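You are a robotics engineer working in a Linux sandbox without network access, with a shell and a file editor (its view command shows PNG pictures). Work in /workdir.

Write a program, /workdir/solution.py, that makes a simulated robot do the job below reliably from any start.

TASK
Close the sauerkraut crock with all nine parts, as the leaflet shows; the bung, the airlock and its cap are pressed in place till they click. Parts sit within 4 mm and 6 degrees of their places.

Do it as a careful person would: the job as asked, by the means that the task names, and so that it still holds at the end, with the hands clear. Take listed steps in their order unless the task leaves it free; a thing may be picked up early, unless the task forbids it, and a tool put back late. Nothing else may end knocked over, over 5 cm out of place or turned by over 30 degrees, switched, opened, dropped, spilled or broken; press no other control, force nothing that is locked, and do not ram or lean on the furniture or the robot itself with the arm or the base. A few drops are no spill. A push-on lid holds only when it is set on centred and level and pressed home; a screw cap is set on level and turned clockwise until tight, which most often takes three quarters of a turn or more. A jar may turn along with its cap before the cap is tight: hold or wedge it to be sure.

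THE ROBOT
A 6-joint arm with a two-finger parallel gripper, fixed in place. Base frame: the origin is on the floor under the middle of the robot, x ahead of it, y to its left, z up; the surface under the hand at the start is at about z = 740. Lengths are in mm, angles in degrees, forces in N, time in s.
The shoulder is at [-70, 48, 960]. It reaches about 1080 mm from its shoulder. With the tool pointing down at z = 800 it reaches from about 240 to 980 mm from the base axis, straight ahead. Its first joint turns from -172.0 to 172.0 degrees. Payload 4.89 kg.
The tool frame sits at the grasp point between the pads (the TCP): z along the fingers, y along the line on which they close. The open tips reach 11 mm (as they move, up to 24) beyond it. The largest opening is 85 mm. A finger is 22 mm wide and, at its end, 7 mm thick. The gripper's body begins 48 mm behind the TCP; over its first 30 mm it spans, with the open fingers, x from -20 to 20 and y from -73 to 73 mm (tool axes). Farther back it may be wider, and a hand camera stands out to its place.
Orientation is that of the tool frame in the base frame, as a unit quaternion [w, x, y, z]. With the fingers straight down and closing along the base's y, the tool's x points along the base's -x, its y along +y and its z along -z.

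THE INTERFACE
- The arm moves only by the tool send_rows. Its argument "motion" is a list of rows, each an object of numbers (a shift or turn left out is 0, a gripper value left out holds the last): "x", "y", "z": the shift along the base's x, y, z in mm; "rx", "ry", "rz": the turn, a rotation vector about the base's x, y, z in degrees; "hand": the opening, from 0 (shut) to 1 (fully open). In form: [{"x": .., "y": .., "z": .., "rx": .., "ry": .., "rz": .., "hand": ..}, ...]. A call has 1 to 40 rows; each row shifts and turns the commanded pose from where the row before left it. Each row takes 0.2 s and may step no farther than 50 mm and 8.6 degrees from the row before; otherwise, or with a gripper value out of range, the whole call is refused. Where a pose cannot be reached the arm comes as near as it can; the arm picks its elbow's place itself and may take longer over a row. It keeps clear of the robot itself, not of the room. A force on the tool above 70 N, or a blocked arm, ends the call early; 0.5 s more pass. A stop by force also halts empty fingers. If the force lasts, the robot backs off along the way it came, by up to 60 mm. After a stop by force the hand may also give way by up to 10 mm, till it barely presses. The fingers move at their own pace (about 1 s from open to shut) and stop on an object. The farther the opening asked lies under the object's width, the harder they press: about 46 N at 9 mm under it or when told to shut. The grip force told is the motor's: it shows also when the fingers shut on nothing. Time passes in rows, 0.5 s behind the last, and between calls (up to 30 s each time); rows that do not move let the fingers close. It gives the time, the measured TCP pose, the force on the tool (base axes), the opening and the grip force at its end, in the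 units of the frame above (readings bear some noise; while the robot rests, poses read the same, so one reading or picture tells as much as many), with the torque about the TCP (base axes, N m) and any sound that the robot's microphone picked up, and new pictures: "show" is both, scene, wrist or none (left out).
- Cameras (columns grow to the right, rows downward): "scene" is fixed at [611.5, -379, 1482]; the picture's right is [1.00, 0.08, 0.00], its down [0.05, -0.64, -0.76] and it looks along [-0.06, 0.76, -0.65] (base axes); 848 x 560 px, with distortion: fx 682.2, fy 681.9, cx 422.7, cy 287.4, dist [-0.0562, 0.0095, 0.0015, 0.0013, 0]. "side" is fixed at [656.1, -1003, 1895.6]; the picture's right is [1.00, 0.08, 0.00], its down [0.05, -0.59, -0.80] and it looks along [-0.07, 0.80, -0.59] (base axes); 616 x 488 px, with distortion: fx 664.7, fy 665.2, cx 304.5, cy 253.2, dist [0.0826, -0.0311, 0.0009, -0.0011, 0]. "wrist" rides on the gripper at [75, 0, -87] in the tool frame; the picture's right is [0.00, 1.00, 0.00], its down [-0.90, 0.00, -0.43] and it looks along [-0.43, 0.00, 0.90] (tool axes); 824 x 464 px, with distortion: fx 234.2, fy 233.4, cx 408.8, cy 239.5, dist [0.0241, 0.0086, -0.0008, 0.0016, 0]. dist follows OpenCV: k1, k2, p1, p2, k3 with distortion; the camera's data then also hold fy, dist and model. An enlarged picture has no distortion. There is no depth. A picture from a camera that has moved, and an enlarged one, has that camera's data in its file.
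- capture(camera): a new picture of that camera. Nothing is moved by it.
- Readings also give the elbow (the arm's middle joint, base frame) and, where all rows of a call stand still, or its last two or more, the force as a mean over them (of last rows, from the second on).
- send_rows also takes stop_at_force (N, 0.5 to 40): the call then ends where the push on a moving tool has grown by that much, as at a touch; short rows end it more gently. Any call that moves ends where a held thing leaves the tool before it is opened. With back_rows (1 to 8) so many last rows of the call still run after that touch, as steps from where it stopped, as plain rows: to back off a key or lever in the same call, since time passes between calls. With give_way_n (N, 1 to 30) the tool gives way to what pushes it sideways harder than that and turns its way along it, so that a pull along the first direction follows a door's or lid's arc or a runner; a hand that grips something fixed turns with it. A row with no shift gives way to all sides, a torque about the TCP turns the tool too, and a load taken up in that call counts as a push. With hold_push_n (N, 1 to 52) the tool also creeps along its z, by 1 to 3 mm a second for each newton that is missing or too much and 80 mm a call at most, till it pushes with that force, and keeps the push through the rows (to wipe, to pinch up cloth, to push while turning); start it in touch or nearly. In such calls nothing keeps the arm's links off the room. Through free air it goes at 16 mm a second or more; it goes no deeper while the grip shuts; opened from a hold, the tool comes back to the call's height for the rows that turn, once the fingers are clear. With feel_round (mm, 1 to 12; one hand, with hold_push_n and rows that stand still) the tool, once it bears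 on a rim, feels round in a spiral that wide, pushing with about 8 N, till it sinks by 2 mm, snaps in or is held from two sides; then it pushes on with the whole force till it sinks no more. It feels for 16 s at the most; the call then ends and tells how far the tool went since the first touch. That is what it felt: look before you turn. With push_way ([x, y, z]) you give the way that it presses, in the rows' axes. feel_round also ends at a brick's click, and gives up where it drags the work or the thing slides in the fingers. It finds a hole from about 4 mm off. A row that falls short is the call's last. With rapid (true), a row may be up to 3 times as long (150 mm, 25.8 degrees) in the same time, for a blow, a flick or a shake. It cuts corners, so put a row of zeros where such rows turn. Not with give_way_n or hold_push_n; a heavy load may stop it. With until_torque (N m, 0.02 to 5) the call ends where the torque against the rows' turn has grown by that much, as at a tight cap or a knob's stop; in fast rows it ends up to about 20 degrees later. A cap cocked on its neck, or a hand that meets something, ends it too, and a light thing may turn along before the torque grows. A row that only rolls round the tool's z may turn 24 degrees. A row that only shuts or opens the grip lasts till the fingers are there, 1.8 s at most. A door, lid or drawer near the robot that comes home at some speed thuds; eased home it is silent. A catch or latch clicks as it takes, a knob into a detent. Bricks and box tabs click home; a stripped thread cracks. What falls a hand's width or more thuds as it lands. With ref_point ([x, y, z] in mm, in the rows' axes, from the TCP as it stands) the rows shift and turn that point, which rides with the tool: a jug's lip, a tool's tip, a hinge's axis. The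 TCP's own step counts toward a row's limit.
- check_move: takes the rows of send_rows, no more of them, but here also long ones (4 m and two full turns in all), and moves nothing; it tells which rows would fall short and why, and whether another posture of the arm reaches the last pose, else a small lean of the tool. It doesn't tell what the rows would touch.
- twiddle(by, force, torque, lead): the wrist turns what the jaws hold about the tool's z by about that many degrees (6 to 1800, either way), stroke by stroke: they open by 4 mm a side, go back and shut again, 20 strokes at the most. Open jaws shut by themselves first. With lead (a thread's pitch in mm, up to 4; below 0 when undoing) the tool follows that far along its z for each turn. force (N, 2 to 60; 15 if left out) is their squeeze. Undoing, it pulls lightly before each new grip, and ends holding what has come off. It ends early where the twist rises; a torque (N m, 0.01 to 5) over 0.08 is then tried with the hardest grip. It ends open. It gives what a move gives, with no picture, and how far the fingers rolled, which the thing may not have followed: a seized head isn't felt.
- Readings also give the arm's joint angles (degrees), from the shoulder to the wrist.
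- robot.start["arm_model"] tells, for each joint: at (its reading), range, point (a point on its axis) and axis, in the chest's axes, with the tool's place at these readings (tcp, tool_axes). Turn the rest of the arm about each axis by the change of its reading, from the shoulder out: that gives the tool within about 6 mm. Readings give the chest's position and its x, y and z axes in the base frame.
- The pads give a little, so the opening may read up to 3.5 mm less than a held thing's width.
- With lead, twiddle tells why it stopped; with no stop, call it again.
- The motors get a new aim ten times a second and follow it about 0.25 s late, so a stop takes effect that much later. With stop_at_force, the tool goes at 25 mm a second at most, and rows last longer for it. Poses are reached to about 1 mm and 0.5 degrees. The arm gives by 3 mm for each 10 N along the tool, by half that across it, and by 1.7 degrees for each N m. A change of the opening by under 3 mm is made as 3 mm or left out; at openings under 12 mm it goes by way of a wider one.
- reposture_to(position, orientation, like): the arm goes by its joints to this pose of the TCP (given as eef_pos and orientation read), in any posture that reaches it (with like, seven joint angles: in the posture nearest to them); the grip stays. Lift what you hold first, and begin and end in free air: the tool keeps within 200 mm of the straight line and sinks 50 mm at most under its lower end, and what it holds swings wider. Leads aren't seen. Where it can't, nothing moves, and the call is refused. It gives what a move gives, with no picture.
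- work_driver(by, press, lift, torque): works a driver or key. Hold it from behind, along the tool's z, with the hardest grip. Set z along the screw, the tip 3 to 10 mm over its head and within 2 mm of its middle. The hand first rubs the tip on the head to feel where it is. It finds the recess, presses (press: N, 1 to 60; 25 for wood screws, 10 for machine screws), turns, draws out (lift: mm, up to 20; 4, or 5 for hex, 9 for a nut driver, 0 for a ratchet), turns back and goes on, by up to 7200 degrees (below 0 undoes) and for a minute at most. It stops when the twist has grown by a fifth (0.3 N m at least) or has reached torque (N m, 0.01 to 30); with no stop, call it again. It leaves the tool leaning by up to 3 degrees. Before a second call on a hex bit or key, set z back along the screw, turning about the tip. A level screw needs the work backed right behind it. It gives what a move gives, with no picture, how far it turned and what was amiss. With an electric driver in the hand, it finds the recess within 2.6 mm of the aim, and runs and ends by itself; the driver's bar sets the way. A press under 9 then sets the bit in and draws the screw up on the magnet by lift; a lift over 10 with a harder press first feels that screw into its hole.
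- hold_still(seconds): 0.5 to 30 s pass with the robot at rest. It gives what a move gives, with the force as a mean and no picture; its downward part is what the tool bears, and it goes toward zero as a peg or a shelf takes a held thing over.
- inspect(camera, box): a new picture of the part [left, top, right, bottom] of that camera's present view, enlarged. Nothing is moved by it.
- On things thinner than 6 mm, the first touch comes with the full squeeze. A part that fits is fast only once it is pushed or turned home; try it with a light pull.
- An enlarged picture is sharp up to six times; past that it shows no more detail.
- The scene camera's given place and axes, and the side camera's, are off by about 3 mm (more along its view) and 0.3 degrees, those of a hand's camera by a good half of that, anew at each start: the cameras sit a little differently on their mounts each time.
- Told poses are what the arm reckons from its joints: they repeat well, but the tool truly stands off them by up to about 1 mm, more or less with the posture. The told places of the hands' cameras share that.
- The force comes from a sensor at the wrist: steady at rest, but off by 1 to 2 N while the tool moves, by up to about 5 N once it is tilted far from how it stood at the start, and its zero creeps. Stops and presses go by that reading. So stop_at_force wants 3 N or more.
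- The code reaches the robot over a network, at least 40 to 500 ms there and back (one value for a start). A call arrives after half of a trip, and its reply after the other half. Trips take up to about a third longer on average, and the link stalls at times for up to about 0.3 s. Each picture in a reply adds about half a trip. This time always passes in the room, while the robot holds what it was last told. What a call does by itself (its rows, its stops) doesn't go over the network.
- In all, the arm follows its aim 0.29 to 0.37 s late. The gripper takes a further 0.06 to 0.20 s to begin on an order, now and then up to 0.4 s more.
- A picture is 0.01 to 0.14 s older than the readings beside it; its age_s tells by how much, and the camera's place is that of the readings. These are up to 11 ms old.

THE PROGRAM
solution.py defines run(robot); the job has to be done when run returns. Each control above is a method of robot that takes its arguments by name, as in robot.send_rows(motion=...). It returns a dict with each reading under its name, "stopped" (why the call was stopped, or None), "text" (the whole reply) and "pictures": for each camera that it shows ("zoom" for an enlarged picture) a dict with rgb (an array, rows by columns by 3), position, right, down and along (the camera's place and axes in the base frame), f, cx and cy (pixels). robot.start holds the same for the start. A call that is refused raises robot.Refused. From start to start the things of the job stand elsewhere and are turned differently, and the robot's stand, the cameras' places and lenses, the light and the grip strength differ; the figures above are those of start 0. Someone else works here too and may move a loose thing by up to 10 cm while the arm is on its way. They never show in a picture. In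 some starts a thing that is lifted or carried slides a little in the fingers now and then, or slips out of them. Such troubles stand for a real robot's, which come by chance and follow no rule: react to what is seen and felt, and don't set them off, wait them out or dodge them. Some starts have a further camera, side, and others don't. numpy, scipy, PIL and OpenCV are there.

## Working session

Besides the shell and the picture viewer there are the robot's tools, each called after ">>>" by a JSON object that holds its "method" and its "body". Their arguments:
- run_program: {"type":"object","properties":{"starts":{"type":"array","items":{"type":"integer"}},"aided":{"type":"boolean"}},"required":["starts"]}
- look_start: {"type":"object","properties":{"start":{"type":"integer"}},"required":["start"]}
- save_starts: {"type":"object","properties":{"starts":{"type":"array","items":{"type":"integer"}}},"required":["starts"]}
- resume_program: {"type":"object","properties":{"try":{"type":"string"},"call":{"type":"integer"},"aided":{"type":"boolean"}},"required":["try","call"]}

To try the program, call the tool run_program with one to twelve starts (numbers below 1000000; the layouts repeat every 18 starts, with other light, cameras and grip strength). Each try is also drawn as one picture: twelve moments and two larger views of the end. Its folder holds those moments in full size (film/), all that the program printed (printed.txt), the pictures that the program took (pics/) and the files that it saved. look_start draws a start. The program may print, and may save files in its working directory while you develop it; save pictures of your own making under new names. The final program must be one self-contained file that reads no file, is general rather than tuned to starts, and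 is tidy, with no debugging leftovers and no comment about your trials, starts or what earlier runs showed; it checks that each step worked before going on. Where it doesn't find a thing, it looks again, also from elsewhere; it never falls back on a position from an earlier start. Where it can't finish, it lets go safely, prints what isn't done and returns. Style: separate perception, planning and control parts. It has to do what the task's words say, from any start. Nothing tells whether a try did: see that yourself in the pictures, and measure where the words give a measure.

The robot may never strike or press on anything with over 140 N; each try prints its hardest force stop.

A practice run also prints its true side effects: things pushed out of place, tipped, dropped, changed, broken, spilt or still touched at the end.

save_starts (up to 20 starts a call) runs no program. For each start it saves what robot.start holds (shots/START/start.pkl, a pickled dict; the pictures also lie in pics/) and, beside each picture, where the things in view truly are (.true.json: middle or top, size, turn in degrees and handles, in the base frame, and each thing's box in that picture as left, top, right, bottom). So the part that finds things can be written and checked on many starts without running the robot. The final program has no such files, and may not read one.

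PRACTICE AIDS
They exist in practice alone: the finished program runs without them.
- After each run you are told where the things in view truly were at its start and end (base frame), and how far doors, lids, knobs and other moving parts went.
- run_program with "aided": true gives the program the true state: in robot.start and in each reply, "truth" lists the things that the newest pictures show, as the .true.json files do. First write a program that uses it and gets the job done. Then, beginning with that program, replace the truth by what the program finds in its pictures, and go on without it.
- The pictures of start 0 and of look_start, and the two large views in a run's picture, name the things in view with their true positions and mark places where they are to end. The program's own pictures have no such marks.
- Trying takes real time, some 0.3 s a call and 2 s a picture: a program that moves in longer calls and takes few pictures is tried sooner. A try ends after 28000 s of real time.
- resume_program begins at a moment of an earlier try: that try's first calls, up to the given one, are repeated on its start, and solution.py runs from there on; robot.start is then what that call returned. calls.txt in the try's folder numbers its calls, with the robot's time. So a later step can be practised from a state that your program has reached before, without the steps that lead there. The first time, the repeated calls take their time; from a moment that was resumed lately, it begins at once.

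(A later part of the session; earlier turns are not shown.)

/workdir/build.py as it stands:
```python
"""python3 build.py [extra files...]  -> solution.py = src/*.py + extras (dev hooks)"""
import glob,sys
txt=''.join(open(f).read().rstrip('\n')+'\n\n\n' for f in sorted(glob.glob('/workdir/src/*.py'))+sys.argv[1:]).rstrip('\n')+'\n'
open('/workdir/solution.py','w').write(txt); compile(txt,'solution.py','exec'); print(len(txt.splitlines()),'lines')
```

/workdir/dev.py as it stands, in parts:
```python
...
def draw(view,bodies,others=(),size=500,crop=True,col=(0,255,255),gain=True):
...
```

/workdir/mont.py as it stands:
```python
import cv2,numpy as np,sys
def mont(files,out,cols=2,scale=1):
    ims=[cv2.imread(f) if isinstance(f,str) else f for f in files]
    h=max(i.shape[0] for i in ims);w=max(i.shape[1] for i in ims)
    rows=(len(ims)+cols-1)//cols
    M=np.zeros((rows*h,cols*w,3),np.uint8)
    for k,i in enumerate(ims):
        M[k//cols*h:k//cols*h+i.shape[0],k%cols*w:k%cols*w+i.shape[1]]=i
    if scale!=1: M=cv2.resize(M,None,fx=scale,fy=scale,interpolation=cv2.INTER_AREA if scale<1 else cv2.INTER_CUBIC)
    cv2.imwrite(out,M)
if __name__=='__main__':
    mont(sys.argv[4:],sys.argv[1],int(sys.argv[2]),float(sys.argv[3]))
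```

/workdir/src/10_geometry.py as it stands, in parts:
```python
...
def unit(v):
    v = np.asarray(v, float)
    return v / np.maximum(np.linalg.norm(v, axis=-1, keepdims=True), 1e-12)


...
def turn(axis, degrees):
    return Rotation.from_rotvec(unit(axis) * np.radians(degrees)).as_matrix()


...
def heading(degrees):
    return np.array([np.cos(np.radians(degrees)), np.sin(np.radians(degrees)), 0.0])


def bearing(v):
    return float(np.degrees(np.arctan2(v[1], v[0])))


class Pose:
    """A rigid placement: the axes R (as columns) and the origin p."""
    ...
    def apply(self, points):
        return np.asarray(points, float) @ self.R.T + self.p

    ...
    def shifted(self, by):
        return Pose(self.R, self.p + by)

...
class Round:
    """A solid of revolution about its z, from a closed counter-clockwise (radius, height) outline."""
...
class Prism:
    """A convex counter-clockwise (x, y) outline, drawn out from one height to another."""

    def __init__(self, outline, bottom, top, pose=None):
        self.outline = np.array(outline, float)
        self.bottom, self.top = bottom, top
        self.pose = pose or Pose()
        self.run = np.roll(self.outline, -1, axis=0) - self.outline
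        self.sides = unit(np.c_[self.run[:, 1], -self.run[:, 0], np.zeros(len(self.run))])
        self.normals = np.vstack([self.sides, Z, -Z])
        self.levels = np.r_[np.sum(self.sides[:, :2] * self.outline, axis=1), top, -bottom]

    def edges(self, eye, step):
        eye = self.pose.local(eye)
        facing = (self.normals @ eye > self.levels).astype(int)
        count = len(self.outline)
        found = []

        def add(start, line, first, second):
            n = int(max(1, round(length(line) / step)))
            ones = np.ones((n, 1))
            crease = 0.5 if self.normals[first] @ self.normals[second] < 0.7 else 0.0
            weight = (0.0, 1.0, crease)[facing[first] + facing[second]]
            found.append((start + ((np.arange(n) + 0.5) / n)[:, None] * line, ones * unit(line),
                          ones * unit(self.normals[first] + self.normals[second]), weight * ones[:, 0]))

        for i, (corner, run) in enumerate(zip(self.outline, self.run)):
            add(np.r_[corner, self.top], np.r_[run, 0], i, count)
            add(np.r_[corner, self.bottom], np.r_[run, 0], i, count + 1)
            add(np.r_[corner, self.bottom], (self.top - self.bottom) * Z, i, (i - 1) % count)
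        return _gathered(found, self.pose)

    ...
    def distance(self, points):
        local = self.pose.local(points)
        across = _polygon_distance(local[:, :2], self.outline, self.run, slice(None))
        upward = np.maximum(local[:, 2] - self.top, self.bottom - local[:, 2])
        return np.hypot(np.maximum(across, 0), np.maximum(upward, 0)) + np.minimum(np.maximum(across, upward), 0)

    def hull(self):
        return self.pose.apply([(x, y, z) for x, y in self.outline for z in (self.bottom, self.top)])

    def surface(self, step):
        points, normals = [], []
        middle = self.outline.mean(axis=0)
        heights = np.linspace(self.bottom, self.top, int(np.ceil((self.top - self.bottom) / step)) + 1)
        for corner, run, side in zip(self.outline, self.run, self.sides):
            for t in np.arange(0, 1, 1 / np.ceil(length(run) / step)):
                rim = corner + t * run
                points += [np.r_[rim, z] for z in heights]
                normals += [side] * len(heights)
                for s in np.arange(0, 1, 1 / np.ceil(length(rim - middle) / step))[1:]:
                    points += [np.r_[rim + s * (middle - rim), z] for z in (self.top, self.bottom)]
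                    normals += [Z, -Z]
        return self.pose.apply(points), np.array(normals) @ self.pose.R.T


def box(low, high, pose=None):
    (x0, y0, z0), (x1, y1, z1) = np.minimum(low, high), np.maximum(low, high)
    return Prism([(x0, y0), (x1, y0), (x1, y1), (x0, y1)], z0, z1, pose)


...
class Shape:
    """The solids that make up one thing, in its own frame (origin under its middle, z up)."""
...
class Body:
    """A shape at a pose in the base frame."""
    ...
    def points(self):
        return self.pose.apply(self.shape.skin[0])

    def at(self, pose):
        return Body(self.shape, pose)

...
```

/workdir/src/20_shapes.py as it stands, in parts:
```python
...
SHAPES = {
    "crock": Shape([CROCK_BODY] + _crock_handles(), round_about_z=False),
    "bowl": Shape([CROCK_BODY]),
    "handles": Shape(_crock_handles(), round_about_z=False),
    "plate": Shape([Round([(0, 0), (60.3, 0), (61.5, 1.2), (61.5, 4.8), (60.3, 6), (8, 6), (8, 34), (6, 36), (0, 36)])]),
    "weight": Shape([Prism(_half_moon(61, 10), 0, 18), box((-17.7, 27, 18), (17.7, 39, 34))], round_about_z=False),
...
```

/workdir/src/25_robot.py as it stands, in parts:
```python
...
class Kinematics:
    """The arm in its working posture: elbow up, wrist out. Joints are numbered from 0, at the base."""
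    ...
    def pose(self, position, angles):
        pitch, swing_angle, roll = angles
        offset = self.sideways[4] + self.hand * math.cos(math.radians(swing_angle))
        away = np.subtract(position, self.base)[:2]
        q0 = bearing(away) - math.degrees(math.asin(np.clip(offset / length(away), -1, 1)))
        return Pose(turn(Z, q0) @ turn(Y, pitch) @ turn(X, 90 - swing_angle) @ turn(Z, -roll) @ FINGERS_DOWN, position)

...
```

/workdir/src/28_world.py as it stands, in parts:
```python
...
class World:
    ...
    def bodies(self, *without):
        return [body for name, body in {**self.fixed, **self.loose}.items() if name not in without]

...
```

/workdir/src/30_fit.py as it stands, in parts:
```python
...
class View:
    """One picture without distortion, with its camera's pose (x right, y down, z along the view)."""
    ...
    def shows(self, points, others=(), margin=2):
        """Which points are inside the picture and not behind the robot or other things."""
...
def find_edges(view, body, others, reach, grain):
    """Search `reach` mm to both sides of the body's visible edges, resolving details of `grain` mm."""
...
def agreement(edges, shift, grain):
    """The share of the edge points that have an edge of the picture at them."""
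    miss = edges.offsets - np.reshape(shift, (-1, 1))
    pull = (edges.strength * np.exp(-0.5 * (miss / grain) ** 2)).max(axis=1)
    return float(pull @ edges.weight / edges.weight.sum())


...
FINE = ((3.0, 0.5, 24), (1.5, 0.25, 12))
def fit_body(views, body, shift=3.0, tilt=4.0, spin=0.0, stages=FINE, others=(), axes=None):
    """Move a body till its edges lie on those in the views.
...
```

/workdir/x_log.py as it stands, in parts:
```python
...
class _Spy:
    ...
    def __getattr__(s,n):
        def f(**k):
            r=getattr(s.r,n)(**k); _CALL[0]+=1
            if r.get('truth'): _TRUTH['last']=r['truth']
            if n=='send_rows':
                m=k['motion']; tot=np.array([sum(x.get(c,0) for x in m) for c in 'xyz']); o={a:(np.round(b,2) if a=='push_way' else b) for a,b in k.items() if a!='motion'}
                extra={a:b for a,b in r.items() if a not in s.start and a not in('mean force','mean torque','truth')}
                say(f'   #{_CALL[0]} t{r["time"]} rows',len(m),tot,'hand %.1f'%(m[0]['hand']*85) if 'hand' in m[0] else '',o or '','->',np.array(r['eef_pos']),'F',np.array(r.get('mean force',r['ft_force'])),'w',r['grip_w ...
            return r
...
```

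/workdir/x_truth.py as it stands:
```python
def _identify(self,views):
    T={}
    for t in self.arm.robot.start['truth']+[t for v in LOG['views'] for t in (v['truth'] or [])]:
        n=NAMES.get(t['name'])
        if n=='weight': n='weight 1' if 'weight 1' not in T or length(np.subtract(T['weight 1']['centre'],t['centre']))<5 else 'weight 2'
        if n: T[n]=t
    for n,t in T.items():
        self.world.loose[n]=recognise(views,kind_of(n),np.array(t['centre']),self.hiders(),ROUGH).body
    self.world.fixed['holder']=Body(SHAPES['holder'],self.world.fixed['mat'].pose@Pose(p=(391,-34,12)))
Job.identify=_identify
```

```bash
cd /workdir; cut -c1-230 runs/009_start13/log.txt
```

```text
survey [call 0, cpu 0]
  fit0 fit_body mat v [0] 0.66 [0.66] mid [541.4 430.4 746. ] tilt 0.0 yaw -44.9 moved [1.5 3.7 0. ] 0.9deg
overviews [call 1, cpu 0]
   #2 t3.8 rows 13 [ 52.7 138.9   0.3]   -> [ 234.4  589.9 1116.4] F [-0.4  0.  -0. ] w 85.20 0.00  {"joints allow a turn about the tool's z of": [160.0, -190.0]}
   #6 t7.4 rows 12 [ 155.5 -155.6   -0.4]   -> [ 389.2  434.7 1115.5] F [-0.4 -0.6  0.2] w 85.20 0.10  {"joints allow a turn about the tool's z of": [180.0, -160.0]}
  fit1 fit_body other v [4] 0.58 [0.58] mid [ 389.   433.3 1124.3] tilt 179.7 yaw -134.6 moved [-0.3 -1.4  0.7] 0.0deg
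   #11 t11.1 rows 12 [ 156.5 -155.7    0.5]   -> [ 546.4  279.  1115.8] F [-0.3 -0.   0.1] w 85.20 0.10  {"joints allow a turn about the tool's z of": [200.0, -140.0]}
   #15 t14.8 rows 12 [ 155.2 -155.3    0.2]   -> [ 701.5  123.6 1115.8] F [-0.4 -0.3  0.8] w 85.20 0.00  {"joints allow a turn about the tool's z of": [220.0, -130.0]}
  fit2 fit_body mat v 8 0.81 [0.97, 0.87, 0.97, 0.67, 0.88] mid [543.7 431.5 746. ] tilt 0.0 yaw -44.9 moved [2.2 1.1 0. ] 0.0deg
  fit3 fit_body mat v [3, 7, 10, 13] 0.68 [0.71, 0.67, 0.64, 0.71] mid [542.  431.4 743.1] tilt 0.2 yaw -44.9 moved [-1.7 -0.1 -2.9] 0.2deg
  fit4 recognise crock v 12 0.73 [0.58, 0.86, 0.82, 0.69, 0.67] mid [522.7 453.1 803.6] tilt 0.3 yaw 134.8 
  fit5 recognise plate v 12 0.75 [0.81, 0.8, 0.7, 0.68] mid [443.  627.9 770.7] tilt 0.2 yaw -0.0 
  fit6 recognise weight v 12 0.67 [0.7, 0.61, 0.74, 0.53, 0.88] mid [437.4 273.  754.9] tilt 3.4 yaw 23.6 
  fit7 recognise weight v 12 0.58 [0.57, 0.66, 0.49, 0.65] mid [364.9 757.  768.8] tilt 3.7 yaw -45.4 
  fit8 recognise seal v 12 0.83 [0.85, 0.87, 0.82, 0.87, 0.79] mid [271.3 639.7 759. ] tilt 0.2 yaw -0.0 
  fit9 recognise lid v 12 0.80 [0.8, 0.77, 0.81, 0.82] mid [825.8 367.2 768.8] tilt 9.2 yaw -0.4 
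  fit10 recognise float v 12 0.82 [0.82, 0.79, 0.83, 0.81, 0.8] mid [679.1 204.8 768.8] tilt 0.8 yaw -0.0 
  fit11 recognise bung v 12 0.84 [0.83, 0.78, 0.91] mid [762.8  76.  763.3] tilt 1.1 yaw -0.0 
  fit12 recognise airlock v 12 0.68 [0.62, 0.57, 0.68, 0.86] mid [647.1  65.1 757.3] tilt 89.7 yaw 16.9 
  fit13 recognise cap v 12 0.78 [0.79, 0.73, 0.8, 0.77, 0.82] mid [572.4 196.8 754.2] tilt 28.8 yaw -2.3 
study_crock [call 18, cpu 13]
study crock [call 18, cpu 13]
   #19 t31.2 rows 17 [-170.9  337.3 -161.2]   -> [531.1 460.7 955.3] F [-0.6  0.1  0.6] w 85.20 0.10  {"joints allow a turn about the tool's z of": [180.0, -160.0]}
  fit14 recognise crock v [14, 15] 0.61 [0.71, 0.51] mid [522.8 452.9 804.8] tilt 0.1 yaw 134.8 
   #22 t38.6 rows 30 [111.1 -76.7 -32.1]   -> [641.1 383.2 923.6] F [ 0.6 -2.1 -0.3] w 85.20 0.00  {"joints allow a turn about the tool's z of": [330.0, -10.0]}
  fit15 fit_body crock v [14, 15, 16] 0.59 [0.7, 0.49, 0.58] mid [523.1 452.9 804.7] tilt 0.1 yaw 135.6 moved [ 0.3 -0.  -0.1] 0.7deg
take plate [call 23, cpu 14]
study plate [call 23, cpu 14]
   #24 t42.6 rows 15 [-218.3  256.4  -47.3]   -> [423.5 639.7 875.9] F [-0.8  0.2  0.1] w 85.20 0.10  {"joints allow a turn about the tool's z of": [270.0, -70.0]}
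  fit16 recognise plate v [17, 18] 0.76 [0.75, 0.78] mid [444.3 628.3 771.3] tilt 0.1 yaw -0.0 
transfer plate [call 26, cpu 14]
   grip pitch 0 w 16 p [-0.   0.  36.8] lean 0 open 34
   #27 t45.2 rows 7 [ 20.8 -11.6 -25.9]   -> [444.2 628.  849.9] F [-0.8 -0.5  0.3] w 85.20 0.00  {"joints allow a turn about the tool's z of": [270.0, -70.0]}
  fit17 fit_body plate v [17, 18, 19] 0.77 [0.75, 0.78, 0.78] mid [444.4 628.4 771.4] tilt 0.1 yaw -0.0 moved [0.1 0.1 0.2] 0.0deg
   #29 t47.2 rows 2 [0 0 0] hand 34.0  -> [444.2 628.  850. ] F [-0.7 -0.6  0.3] w 33.60 0.00  {"joints allow a turn about the tool's z of": [270.0, -70.0]}
   #30 t48.5 rows 3 [  0.1   0.3 -19.8]   -> [443.9 628.  830.3] F [-0.8 -0.4  0.6] w 33.60 0.10  {"joints allow a turn about the tool's z of": [270.0, -70.0]}
   #31 t51.4 rows 11 [  0.5   0.3 -40.1]  {'stop_at_force': 6} -> [444.4 628.4 790.5] F [-0.8 -0.7  0.3] w 33.60 0.10  {"joints allow a turn about the tool's z of": [270.0, -70.0]}
   #32 t53.2 rows 3 [0 0 0] hand 6.0  -> [444.4 628.4 790.5] F [-0.9 -0.6  0.4] w 15.60 44.40  {"joints allow a turn about the tool's z of": [270.0, -70.0]}
   #33 t54.3 rows 2 [-0.  -0.1  9.7]   -> [444.5 628.1 800.5] F [-0.5  0.  -1.2] w 15.60 44.30  {"joints allow a turn about the tool's z of": [270.0, -70.0]}
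   #34 t55.6 rows 3 [-0.2  0.2 34.7]   -> [443.9 627.9 835.1] F [-0.7 -0.1 -1.1] w 15.60 44.50  {"joints allow a turn about the tool's z of": [270.0, -70.0]}
put plate [call 34, cpu 14]
line_up plate [call 34, cpu 14]
   #35 t59.2 rows 14 [  79.1 -175.1   84.7]   -> [523.1 453.2 920.1] F [-0.6 -0.6 -0.6] w 15.60 43.90  {"joints allow a turn about the tool's z of": [240.0, -100.0]}
  fit18 fit_body crock v [20, 21] 0.64 [0.78, 0.5] mid [523.3 452.6 804.8] tilt 0.2 yaw 135.7 moved [ 0.1 -0.3  0.1] 0.2deg
  fit19 fit_body plate v [20, 21] 0.72 [0.73, 0.71] mid [522.8 453.3 900.8] tilt 0.1 yaw -49.7 moved [-0.3  0.1 -0.2] 0.0deg
   #38 t61.2 rows 5 [  0.2  -0.5 -23. ]   -> [523.4 452.3 896.4] F [-1.2 -0.4 -0.5] w 15.60 44.60  {"joints allow a turn about the tool's z of": [240.0, -100.0]}
   #39 t62.5 rows 3 [-0.1  0.4  0.7]   -> [523.  453.4 897.3] F [-0.3 -0.3 -0. ] w 15.60 44.10  {"joints allow a turn about the tool's z of": [240.0, -100.0]}
   #40 t63.8 rows 3 [ 0.3 -0.7 -0.2]   -> [523.5 452.5 897. ] F [-0.4 -0.3 -0.4] w 15.60 44.90  {"joints allow a turn about the tool's z of": [240.0, -100.0]}
   #41 t68.2 rows 19 [ -0.    0.1 -46.9]  {'stop_at_force': 4} -> [523.5 452.7 849.5] F [-0.4  0.2 -0.6] w 15.60 44.80  {"joints allow a turn about the tool's z of": [240.0, -100.0]}
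   #42 t70.1 rows 14 [  0.   -0.1 -13.4]  {'stop_at_force': 4} -> [523.3 452.8 845.7] F [-1.6 -0.1  0.6] w 15.60 44.70 stopped in row 7: the force on the tool changed by as much as was asked; the commanded pose now lies on the row
   #43 t71.6 rows 2 [0 0 0] hand 25.0  -> [523.3 452.8 845.8] F [-1.2  0.1  0.3] w 24.80 0.10  {"joints allow a turn about the tool's z of": [240.0, -100.0]}
   #44 t72.9 rows 3 [ 0.1 -0.2 16.3]   -> [523.2 452.6 861.7] F [-0.8  0.  -0.2] w 24.80 0.00  {"joints allow a turn about the tool's z of": [240.0, -100.0]}
   #45 t74.5 rows 5 [-0.   0.1 93.4]   -> [523.5 452.1 955.5] F [-0.8 -0.4  0. ] w 24.80 0.10  {"joints allow a turn about the tool's z of": [240.0, -100.0]}
   #46 t76.4 rows 2 [0 0 0] hand 85.0  -> [523.5 452.2 955.3] F [-0.7 -0.6 -0.2] w 85.20 0.00  {"joints allow a turn about the tool's z of": [240.0, -100.0]}
check plate [call 46, cpu 15]
  fit20 fit_body crock v [22, 23] 0.60 [0.7, 0.49] mid [523.4 452.7 804.8] tilt 0.1 yaw 135.7 moved [ 0.1  0.1 -0.1] 0.1deg
  fit21 fit_body plate v [22, 23] 0.70 [0.58, 0.81] mid [523.5 452.5 826.6] tilt 0.2 yaw -49.7 moved [ 0.3 -0.1  3.7] 0.3deg
   => ((0.23163404457594386, np.float64(3.804511437813023), 0.2007302093871258), 0.6964341805755093) [0.2 3.8 0.2]
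take weight 1 [call 48, cpu 15]
study weight 1 [call 48, cpu 15]
   #49 t79.8 rows 11 [ -74.5 -159.1  -94.8]   -> [448.8 293.3 860.7] F [-1.2  0.2  0.3] w 85.20 0.10  {"joints allow a turn about the tool's z of": [210.0, -130.0]}
  fit22 recognise weight v [24, 25] 0.47 [0.69, 0.26] mid [438.7 272.5 752.2] tilt 3.6 yaw 23.5 
transfer weight 1 [call 51, cpu 16]
   grip pitch 0 w 12 p [-0.  33.  44.8] lean 4 open 30
   #52 t84.0 rows 12 [-11.6 -18.2 -20.7]   -> [437.2 274.9 839.4] F [-0.9  0.2  0.5] w 85.20 0.00  {"joints allow a turn about the tool's z of": [170.0, -170.0]}
  fit23 fit_body weight v [24, 25, 26] 0.50 [0.68, 0.26, 0.55] mid [439.1 272.4 752.3] tilt 3.5 yaw 23.5 moved [ 0.4 -0.   0.1] 0.2deg
   #54 t86.0 rows 2 [0 0 0] hand 30.0  -> [437.2 274.9 839.4] F [-0.9  0.1  0.3] w 30.40 0.00  {"joints allow a turn about the tool's z of": [170.0, -170.0]}
   #55 t87.3 rows 3 [  1.   -1.  -19.3]   -> [438.2 273.9 820.5] F [-1.1  0.   1.1] w 30.40 0.10  {"joints allow a turn about the tool's z of": [170.0, -170.0]}
   #56 t90.4 rows 11 [  1.1  -2.3 -40.3]  {'stop_at_force': 6} -> [438.9 271.9 782.6] F [-1.4  0.3  0.6] w 30.40 0.50 stopped in row 11: the force on the tool changed by as much as was asked; the commanded pose now lies on the row
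   #57 t91.7 rows 3 [ 0.4 -0.3 -2.4]   -> [439.3 272.1 782.5] F [-3.9 -0.4  5.8] w 30.40 0.50  {"joints allow a turn about the tool's z of": [170.0, -170.0]}
   #58 t92.9 rows 3 [ 0.  -0.5 -2.3]   -> [439.2 271.7 782.3] F [-3.5  0.8 11.7] w 30.80 1.60  {"joints allow a turn about the tool's z of": [170.0, -170.0]}
   #59 t94.2 rows 3 [ 0.1 -0.1 -2.1]   -> [439.2 271.6 782.2] F [-4.5  1.  17.1] w 30.80 1.70  {"joints allow a turn about the tool's z of": [170.0, -170.0]}
   #60 t95.4 rows 3 [ 0.1  0.  -2. ]   -> [438.9 272.7 782.2] F [-6.2  1.9 22.5] w 31.20 2.90  {"joints allow a turn about the tool's z of": [170.0, -170.0]}
   #61 t97.3 rows 3 [0 0 0] hand 2.0  -> [441.2 270.2 783.4] F [-4.3 -2.8 23.9] w 12.40 42.70  {"joints allow a turn about the tool's z of": [170.0, -170.0]}
   #62 t98.4 rows 2 [-2.2  2.   6.8]   -> [439.1 272.3 783.6] F [ 0.9 -2.6  8.2] w 12.40 43.10  {"joints allow a turn about the tool's z of": [170.0, -170.0]}
   #63 t99.8 rows 3 [-1.   1.8 41.5]   -> [436.7 275.  822.1] F [-0.8  0.3 -1.9] w 12.00 42.70  {"joints allow a turn about the tool's z of": [170.0, -170.0]}
put weight 1 [call 63, cpu 16]
line_up weight 1 [call 63, cpu 16]
   #64 t105.3 rows 24 [ 62.6 154.9 108.5]   -> [499.9 429.5 930.7] F [-1.  -0.1 -1.5] w 12.00 41.70  {"joints allow a turn about the tool's z of": [270.0, -70.0]}
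  fit24 fit_body crock v [27, 28] 0.62 [0.74, 0.51] mid [523.7 452.9 805.1] tilt 0.1 yaw 135.8 moved [0.3 0.2 0.4] 0.0deg
  fit25 fit_body weight v [27, 28] 0.54 [0.67, 0.41] mid [497.6 428.3 904.9] tilt 3.0 yaw 134.5 moved [-1.5  1.3  5.1] 3.4deg
   #67 t107.2 rows 4 [ 1.  -2.2 -4.8]   -> [500.6 427.4 926.2] F [-1.4  0.1 -1.4] w 12.00 42.30  {"joints allow a turn about the tool's z of": [280.0, -60.0]}
  fit26 fit_body crock v [29, 30] 0.60 [0.68, 0.52] mid [523.7 452.7 805.1] tilt 0.1 yaw 135.8 moved [ 0.1 -0.1 -0.1] 0.1deg
  fit27 fit_body weight v [29, 30] 0.54 [0.69, 0.39] mid [498.3 427.1 900.5] tilt 0.7 yaw 135.5 moved [ 0.  -0.3  0.1] 0.6deg
   #70 t109.3 rows 5 [  0.6  -0.  -23.5]   -> [501.2 427.3 902.4] F [-0.9 -0.1 -1.9] w 12.00 41.80  {"joints allow a turn about the tool's z of": [280.0, -60.0]}
   #71 t110.5 rows 3 [0.  0.1 0.3]   -> [501.2 427.4 902.5] F [-0.7  0.2 -1.7] w 12.00 41.90  {"joints allow a turn about the tool's z of": [280.0, -60.0]}
   #72 t114.6 rows 17 [  0.1  -0.1 -40.8]  {'stop_at_force': 4} -> [501.2 427.4 861.9] F [-0.8  0.  -1.2] w 12.00 42.50  {"joints allow a turn about the tool's z of": [280.0, -60.0]}
   #73 t116.9 rows 15 [  0.1  -0.1 -14.2]  {'stop_at_force': 4} -> [501.7 427.9 857.9] F [-0.6 -0.1 -1.3] w 12.00 42.00 stopped in row 8: the force on the tool changed by as much as was asked; the commanded pose now lies on the ro
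   #74 t118.3 rows 2 [0 0 0] hand 21.0  -> [501.6 427.9 857.9] F [-1.1 -0.1 -0.2] w 21.10 0.10  {"joints allow a turn about the tool's z of": [280.0, -60.0]}
   #75 t119.6 rows 3 [-0.3 -0.6 15.8]   -> [500.9 426.7 873.1] F [-1.  -0.5 -0.3] w 21.10 0.00  {"joints allow a turn about the tool's z of": [280.0, -60.0]}
   #76 t121.3 rows 5 [ 0.2  0.7 87.6]   -> [501.1 427.1 961.1] F [-0.8 -0.2  0.1] w 21.10 0.10  {"joints allow a turn about the tool's z of": [280.0, -60.0]}
   #77 t123.3 rows 2 [0 0 0] hand 85.0  -> [501.2 427.  961.1] F [-0.7 -0.3  0.1] w 85.20 0.10  {"joints allow a turn about the tool's z of": [280.0, -60.0]}
check weight 1 [call 77, cpu 17]
  fit28 fit_body crock v [31, 32] 0.60 [0.69, 0.51] mid [523.9 452.8 804.7] tilt 0.1 yaw 135.8 moved [ 0.2  0.  -0.3] 0.1deg
  fit29 fit_body weight v [31, 32] 0.53 [0.52, 0.53] mid [500.9 426.  828.9] tilt 0.5 yaw 136.8 moved [ 2.  -1.3  0.9] 1.1deg
   => ((2.2650240340876913, np.float64(1.2512794138614822), 1.1405123951810756), 0.5296830001679088) [2.3 1.3 1.1]
take weight 2 [call 79, cpu 17]
study weight 2 [call 79, cpu 17]
   #80 t127.7 rows 16 [-158.8  324.   -86.7]   -> [341.9 751.5 873.8] F [-0.5 -0.2  0.4] w 85.20 0.10  {"joints allow a turn about the tool's z of": [310.0, -40.0]}
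  fit30 recognise weight v [33, 34] 0.50 [0.67, 0.33] mid [365.7 755.9 767.1] tilt 1.3 yaw -44.9 
transfer weight 2 [call 82, cpu 18]
   grip pitch 0 w 12 p [ 0.  33.  44.8] lean 1 open 30
   #83 t132.4 rows 15 [ 20.8   1.  -18.9]   -> [363.5 752.9 855.2] F [-0.8 -0.3  0.9] w 85.20 0.00  {"joints allow a turn about the tool's z of": [250.0, -90.0]}
  fit31 fit_body weight v [33, 34, 35] 0.34 [0.67, 0.34, 0.02] mid [365.7 755.9 767.1] tilt 1.3 yaw -44.9 moved [ 0.1 -0.  -0. ] 0.1deg
TROUBLE in take it has moved
Traceback (most recent call last):
  File "solution.py", line 1595, in run
    try: Job(_Spy(robot)).run()
         ~~~~~~~~~~~~~~~~~~~~^^
  File "solution.py", line 1522, in run
    self.take(name)
    ~~~~~~~~~^^^^^^
  File "solution.py", line 1584, in g
    try: r=fn(self,*a,**k)
           ~~^^^^^^^^^^^^^
  File "solution.py", line 1450, in take
    raise Trouble("it has moved")
<run_path>.Trouble: it has moved

end cpu 17.90
```

```bash
cd /workdir && sed -i "s/a not in('mean force','mean torque','truth')}/a not in('mean force','mean torque','truth') and a[:6]!='joints'}/; s/r\['stopped'\] or '',extra/(r['stopped'] or '')[:75].replace('the force on the tool changed by as much as was asked; the','TOUCH'),extra/" x_log.py && cat >> dev.py <<'E'
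def mkbody(d):
    k,p=d
    if isinstance(k,str): return Body(SHAPES[k],Pose(*p))
    return Body(Shape([Round(s[1],Pose(*s[2])) if s[0]=='R' else Prism(s[1],s[2],s[3],Pose(*s[4])) for s in k],False),Pose(*p))
class Run:
    def __init__(s,name):
        s.dir=sorted(glob.glob(f'/workdir/runs/{name}*'))[-1] if not name.startswith('runs') else name
        s.L=pickle.load(open(s.dir+'/log.pkl','rb')); s.K=Kinematics(s.L['start']); s.fits=s.L['fits']
    def view(s,i,pose=None,slack=None):
        l=s.L['views'][i]; tool=Pose(*l['tool'])
        v=View(l['cam'],dict(l['pic'],rgb=cv2.imdecode(l['jpg'],1)),None,s.K.bodies(tool,l['w'])[:1 if l['cam']=='wrist' else None],slack or l['slack'])
        v.pose=Pose(*(pose or l['pose'])); v.tool=tool; v.id=i; v.w=l['w']; return v
    def fit(s,i):
        f=s.fits[i]; dec=lambda x: mkbody(x[1]) if x[0]=='B' else [mkbody(y) for y in x[1]] if x[0]=='L' else x[1]
        return [s.view(*v) for v in f['views']],[dec(x) for x in f['args']],{k:dec(x) for k,x in f['kw'].items()},mkbody(f['out'])
    def others(s,i):
        _,a,k,_=s.fit(i); return next((x for x in [*a,*k.values()] if isinstance(x,list) and x and isinstance(x[0],Body)),[])
    def show(s,i,size=420,body=None):
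        V,a,k,b=s.fit(i); o=s.others(i); b=body or b
        return [draw(v,[b],o,size) for v in V if v.shows(b.points[::20]).any()]
E
cat > show.py <<'E'
from dev import *
r=Run(sys.argv[1]); ims=[i for n in sys.argv[3:] for i in r.show(int(n),int(sys.argv[2]))]
mont(ims,'v/a.png',min(len(ims),1600//int(sys.argv[2])))
E
python3 show.py 009 520 23 25
```

```text
(no output)
```

View /workdir/v/a.png

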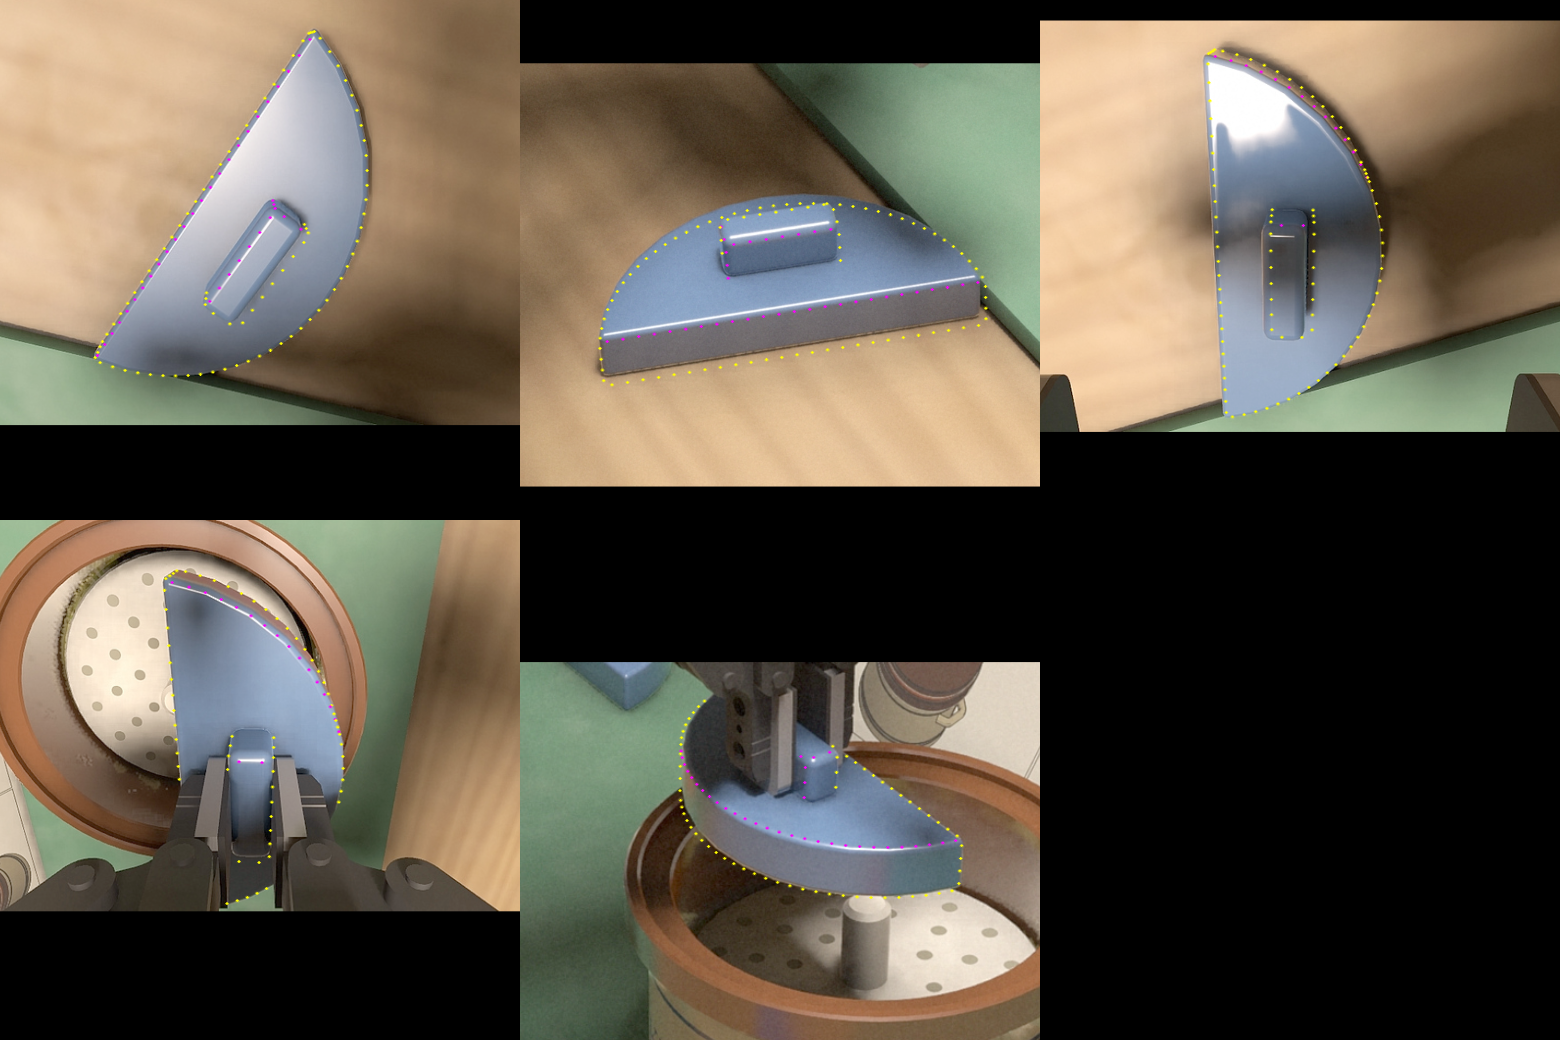

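```bash
cd /workdir && python3 - <<'E'
s=open('src/10_geometry.py').read()
s=s.replace('''    """A convex counter-clockwise (x, y) outline, drawn out from one height to another."""

    def __init__(self, outline, bottom, top, pose=None):
''','''    """A convex counter-clockwise (x, y) outline, drawn out between two heights and then coated by `rounding`."""

    def __init__(self, outline, bottom, top, pose=None, rounding=0.0):
        self.rounding = rounding
''')
s=s.replace('''        facing = (self.normals @ eye > self.levels).astype(int)
''','''        facing = (self.normals @ eye > self.levels + self.rounding).astype(int)
''')
s=s.replace('''            ones = np.ones((n, 1))
            crease = 0.5 if self.normals[first] @ self.normals[second] < 0.7 else 0.0
            weight = (0.0, 1.0, crease)[facing[first] + facing[second]]
            found.append((start + ((np.arange(n) + 0.5) / n)[:, None] * line, ones * unit(line),
                          ones * unit(self.normals[first] + self.normals[second]), weight * ones[:, 0]))
''','''            crease = 0.5 if self.normals[first] @ self.normals[second] < 0.7 and not self.rounding else 0.0
            weight = (0.0, 1.0, crease)[facing[first] + facing[second]]
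            if weight:
                ones, outward = np.ones((n, 1)), unit(self.normals[first] + self.normals[second])
                grazed = unit(np.cross(line, eye - start))
                start = start + self.rounding * np.sign(grazed @ outward) * grazed
                found.append((start + ((np.arange(n) + 0.5) / n)[:, None] * line, ones * unit(line), ones * outward,
                              weight * ones[:, 0]))
''')
s=s.replace('''        return np.hypot(np.maximum(across, 0), np.maximum(upward, 0)) + np.minimum(np.maximum(across, upward), 0)
''','''        outside = np.hypot(np.maximum(across, 0), np.maximum(upward, 0))
        return outside + np.minimum(np.maximum(across, upward), 0) - self.rounding
''')
s=s.replace('''        return self.pose.apply([(x, y, z) for x, y in self.outline for z in (self.bottom, self.top)])
''','''        corners = np.array([(x, y, z) for x, y in self.outline for z in (self.bottom, self.top)])
        return self.pose.apply(np.vstack([corners + self.rounding * way for way in (X, Y, Z, -X, -Y, -Z)]))
''')
s=s.replace('''        return self.pose.apply(points), np.array(normals) @ self.pose.R.T
''','''        normals = np.array(normals)
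        return self.pose.apply(points + self.rounding * normals), normals @ self.pose.R.T
''')
s=s.replace('''def box(low, high, pose=None):
    (x0, y0, z0), (x1, y1, z1) = np.minimum(low, high), np.maximum(low, high)
    return Prism([(x0, y0), (x1, y0), (x1, y1), (x0, y1)], z0, z1, pose)
''','''def box(low, high, rounding=0.0):
    (x0, y0, z0), (x1, y1, z1) = np.minimum(low, high) + rounding, np.maximum(low, high) - rounding
    return Prism([(x0, y0), (x1, y0), (x1, y1), (x0, y1)], z0, z1, rounding=rounding)
''')
open('src/10_geometry.py','w').write(s)
E
cat > geo6.py <<'E'
from dev import *
import src_shapes if False else None
E
cat > geo6.py <<'E'
from dev import *
r=Run('009')
def shape(p):
    R,gap,H,rr,hl,y0,y1,hh,r2=p
    start=np.degrees(np.arcsin((gap+rr)/(R-rr))); out=[(R-rr)*heading(a)[:2] for a in np.linspace(start,180-start,17)]
    return Shape([Prism(out,rr,H-rr,rounding=rr),box((-hl,y0,H-2*r2),(hl,y1,hh),r2)],False)
sets=[]
for i,z in((23,740),(30,752),(25,None),(27,None),(29,813)):
    V,a,k,b=r.fit(i)
    if z: b=b.at(Pose(turn(Z,bearing(b.pose.R[:,0])),np.r_[b.pose.p[:2],z+.5]))
    sets.append([V,b.pose,r.others(i),z])
p=np.array([61,10,18,2,17.5,25.5,37.5,34,2.5])
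def refit(S):
    for s in sets:
        f=fit_body(s[0],Body(S,s[1]),(2,2,.5 if s[3] else 2),.2 if s[3] else 2,1,FINE,s[2]); s[1]=f.body.pose
        for v in s[0]:
            if v.camera=='scene' and v in f.shifts: v.pose=v.pose.shifted(-f.shifts[v])
        print(round(f.score,2),f.body.middle,round(f.body.tilt,1),end=' | ')
    print()
def score(S,g):
    t=0
    for s in sets:
        for v in s[0]:
            e=find_edges(v,Body(S,s[1]),s[2],2,.3)
            if e: t+=agreement(e,np.zeros(len(e.points)),g)
    return t
for it in range(5):
    refit(shape(p)); g=[1,.7,.5,.4,.35][it]
    for j in range(len(p)):
        D=np.array([-1,-.5,-.2,0,.2,.5,1])*(1 if it<3 else .5); c=[score(shape(p+d*np.eye(9)[j]),g) for d in D]; p[j]+=D[np.argmax(c)]
    print(p,max(c))
S=shape(p); refit(S)
mont([draw(v,[Body(S,s[1])],s[2],400) for s in (sets[0],sets[1],sets[2]) for v in s[0]]+[draw(sets[4][0][0],[Body(S,sets[4][1])],sets[4][2],400)],'v/a.png',4)
E
python3 geo6.py
```

```text
0.72 [438.65 271.36 756.81] 0.2 | 0.61 [366.29 755.99 769.54] 0.1 | 0.73 [498.5  427.1  905.97] 1.4 | 0.7 [499.24 425.45 901.46] 3.7 | 0.62 [500.74 426.26 830.45] 0.0 | 
[61.  10.  18.   2.  17.5 26.5 38.  34.2  2.5] 9.710633560661657
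0.79 [438.69 271.31 756.88] 0.4 | 0.69 [366.28 755.99 769.64] 0.2 | 0.78 [498.47 427.09 906.08] 1.4 | 0.77 [499.3  425.82 901.32] 3.0 | 0.67 [500.65 426.43 830.26] 0.1 | 
[61.  10.  18.   2.  17.5 26.7 38.  34.2  2.3] 9.528562002174066
0.8 [438.71 271.3  756.88] 0.6 | 0.7 [366.28 755.97 769.66] 0.3 | 0.77 [498.48 427.1  906.12] 1.4 | 0.77 [499.28 425.85 901.39] 2.8 | 0.67 [500.64 426.46 830.09] 0.1 | 
[61.  10.  18.   2.  17.5 26.7 38.  34.   2.1] 9.216950203301154
0.8 [438.7 271.3 756.8] 0.6 | 0.7 [366.29 755.98 769.59] 0.4 | 0.77 [498.49 427.1  906.04] 1.4 | 0.77 [499.26 425.88 901.35] 2.8 | 0.67 [500.6  426.5  829.86] 0.2 | 
[61.  10.  18.   2.  17.5 26.7 37.9 33.9  2.1] 8.925571766137827
0.79 [438.7  271.3  756.73] 0.5 | 0.7 [366.28 755.99 769.55] 0.4 | 0.77 [498.48 427.06 905.98] 1.4 | 0.77 [499.24 425.83 901.37] 2.8 | 0.69 [500.57 426.5  829.74] 0.4 | 
[61.  10.  18.   2.  17.5 26.6 37.9 33.9  2.2] 8.742309353362929
0.78 [438.7  271.3  756.72] 0.5 | 0.7 [366.28 756.   769.53] 0.4 | 0.78 [498.46 427.08 906.  ] 1.4 | 0.77 [499.23 425.82 901.39] 2.8 | 0.7 [500.53 426.55 829.67] 0.5 | 
```

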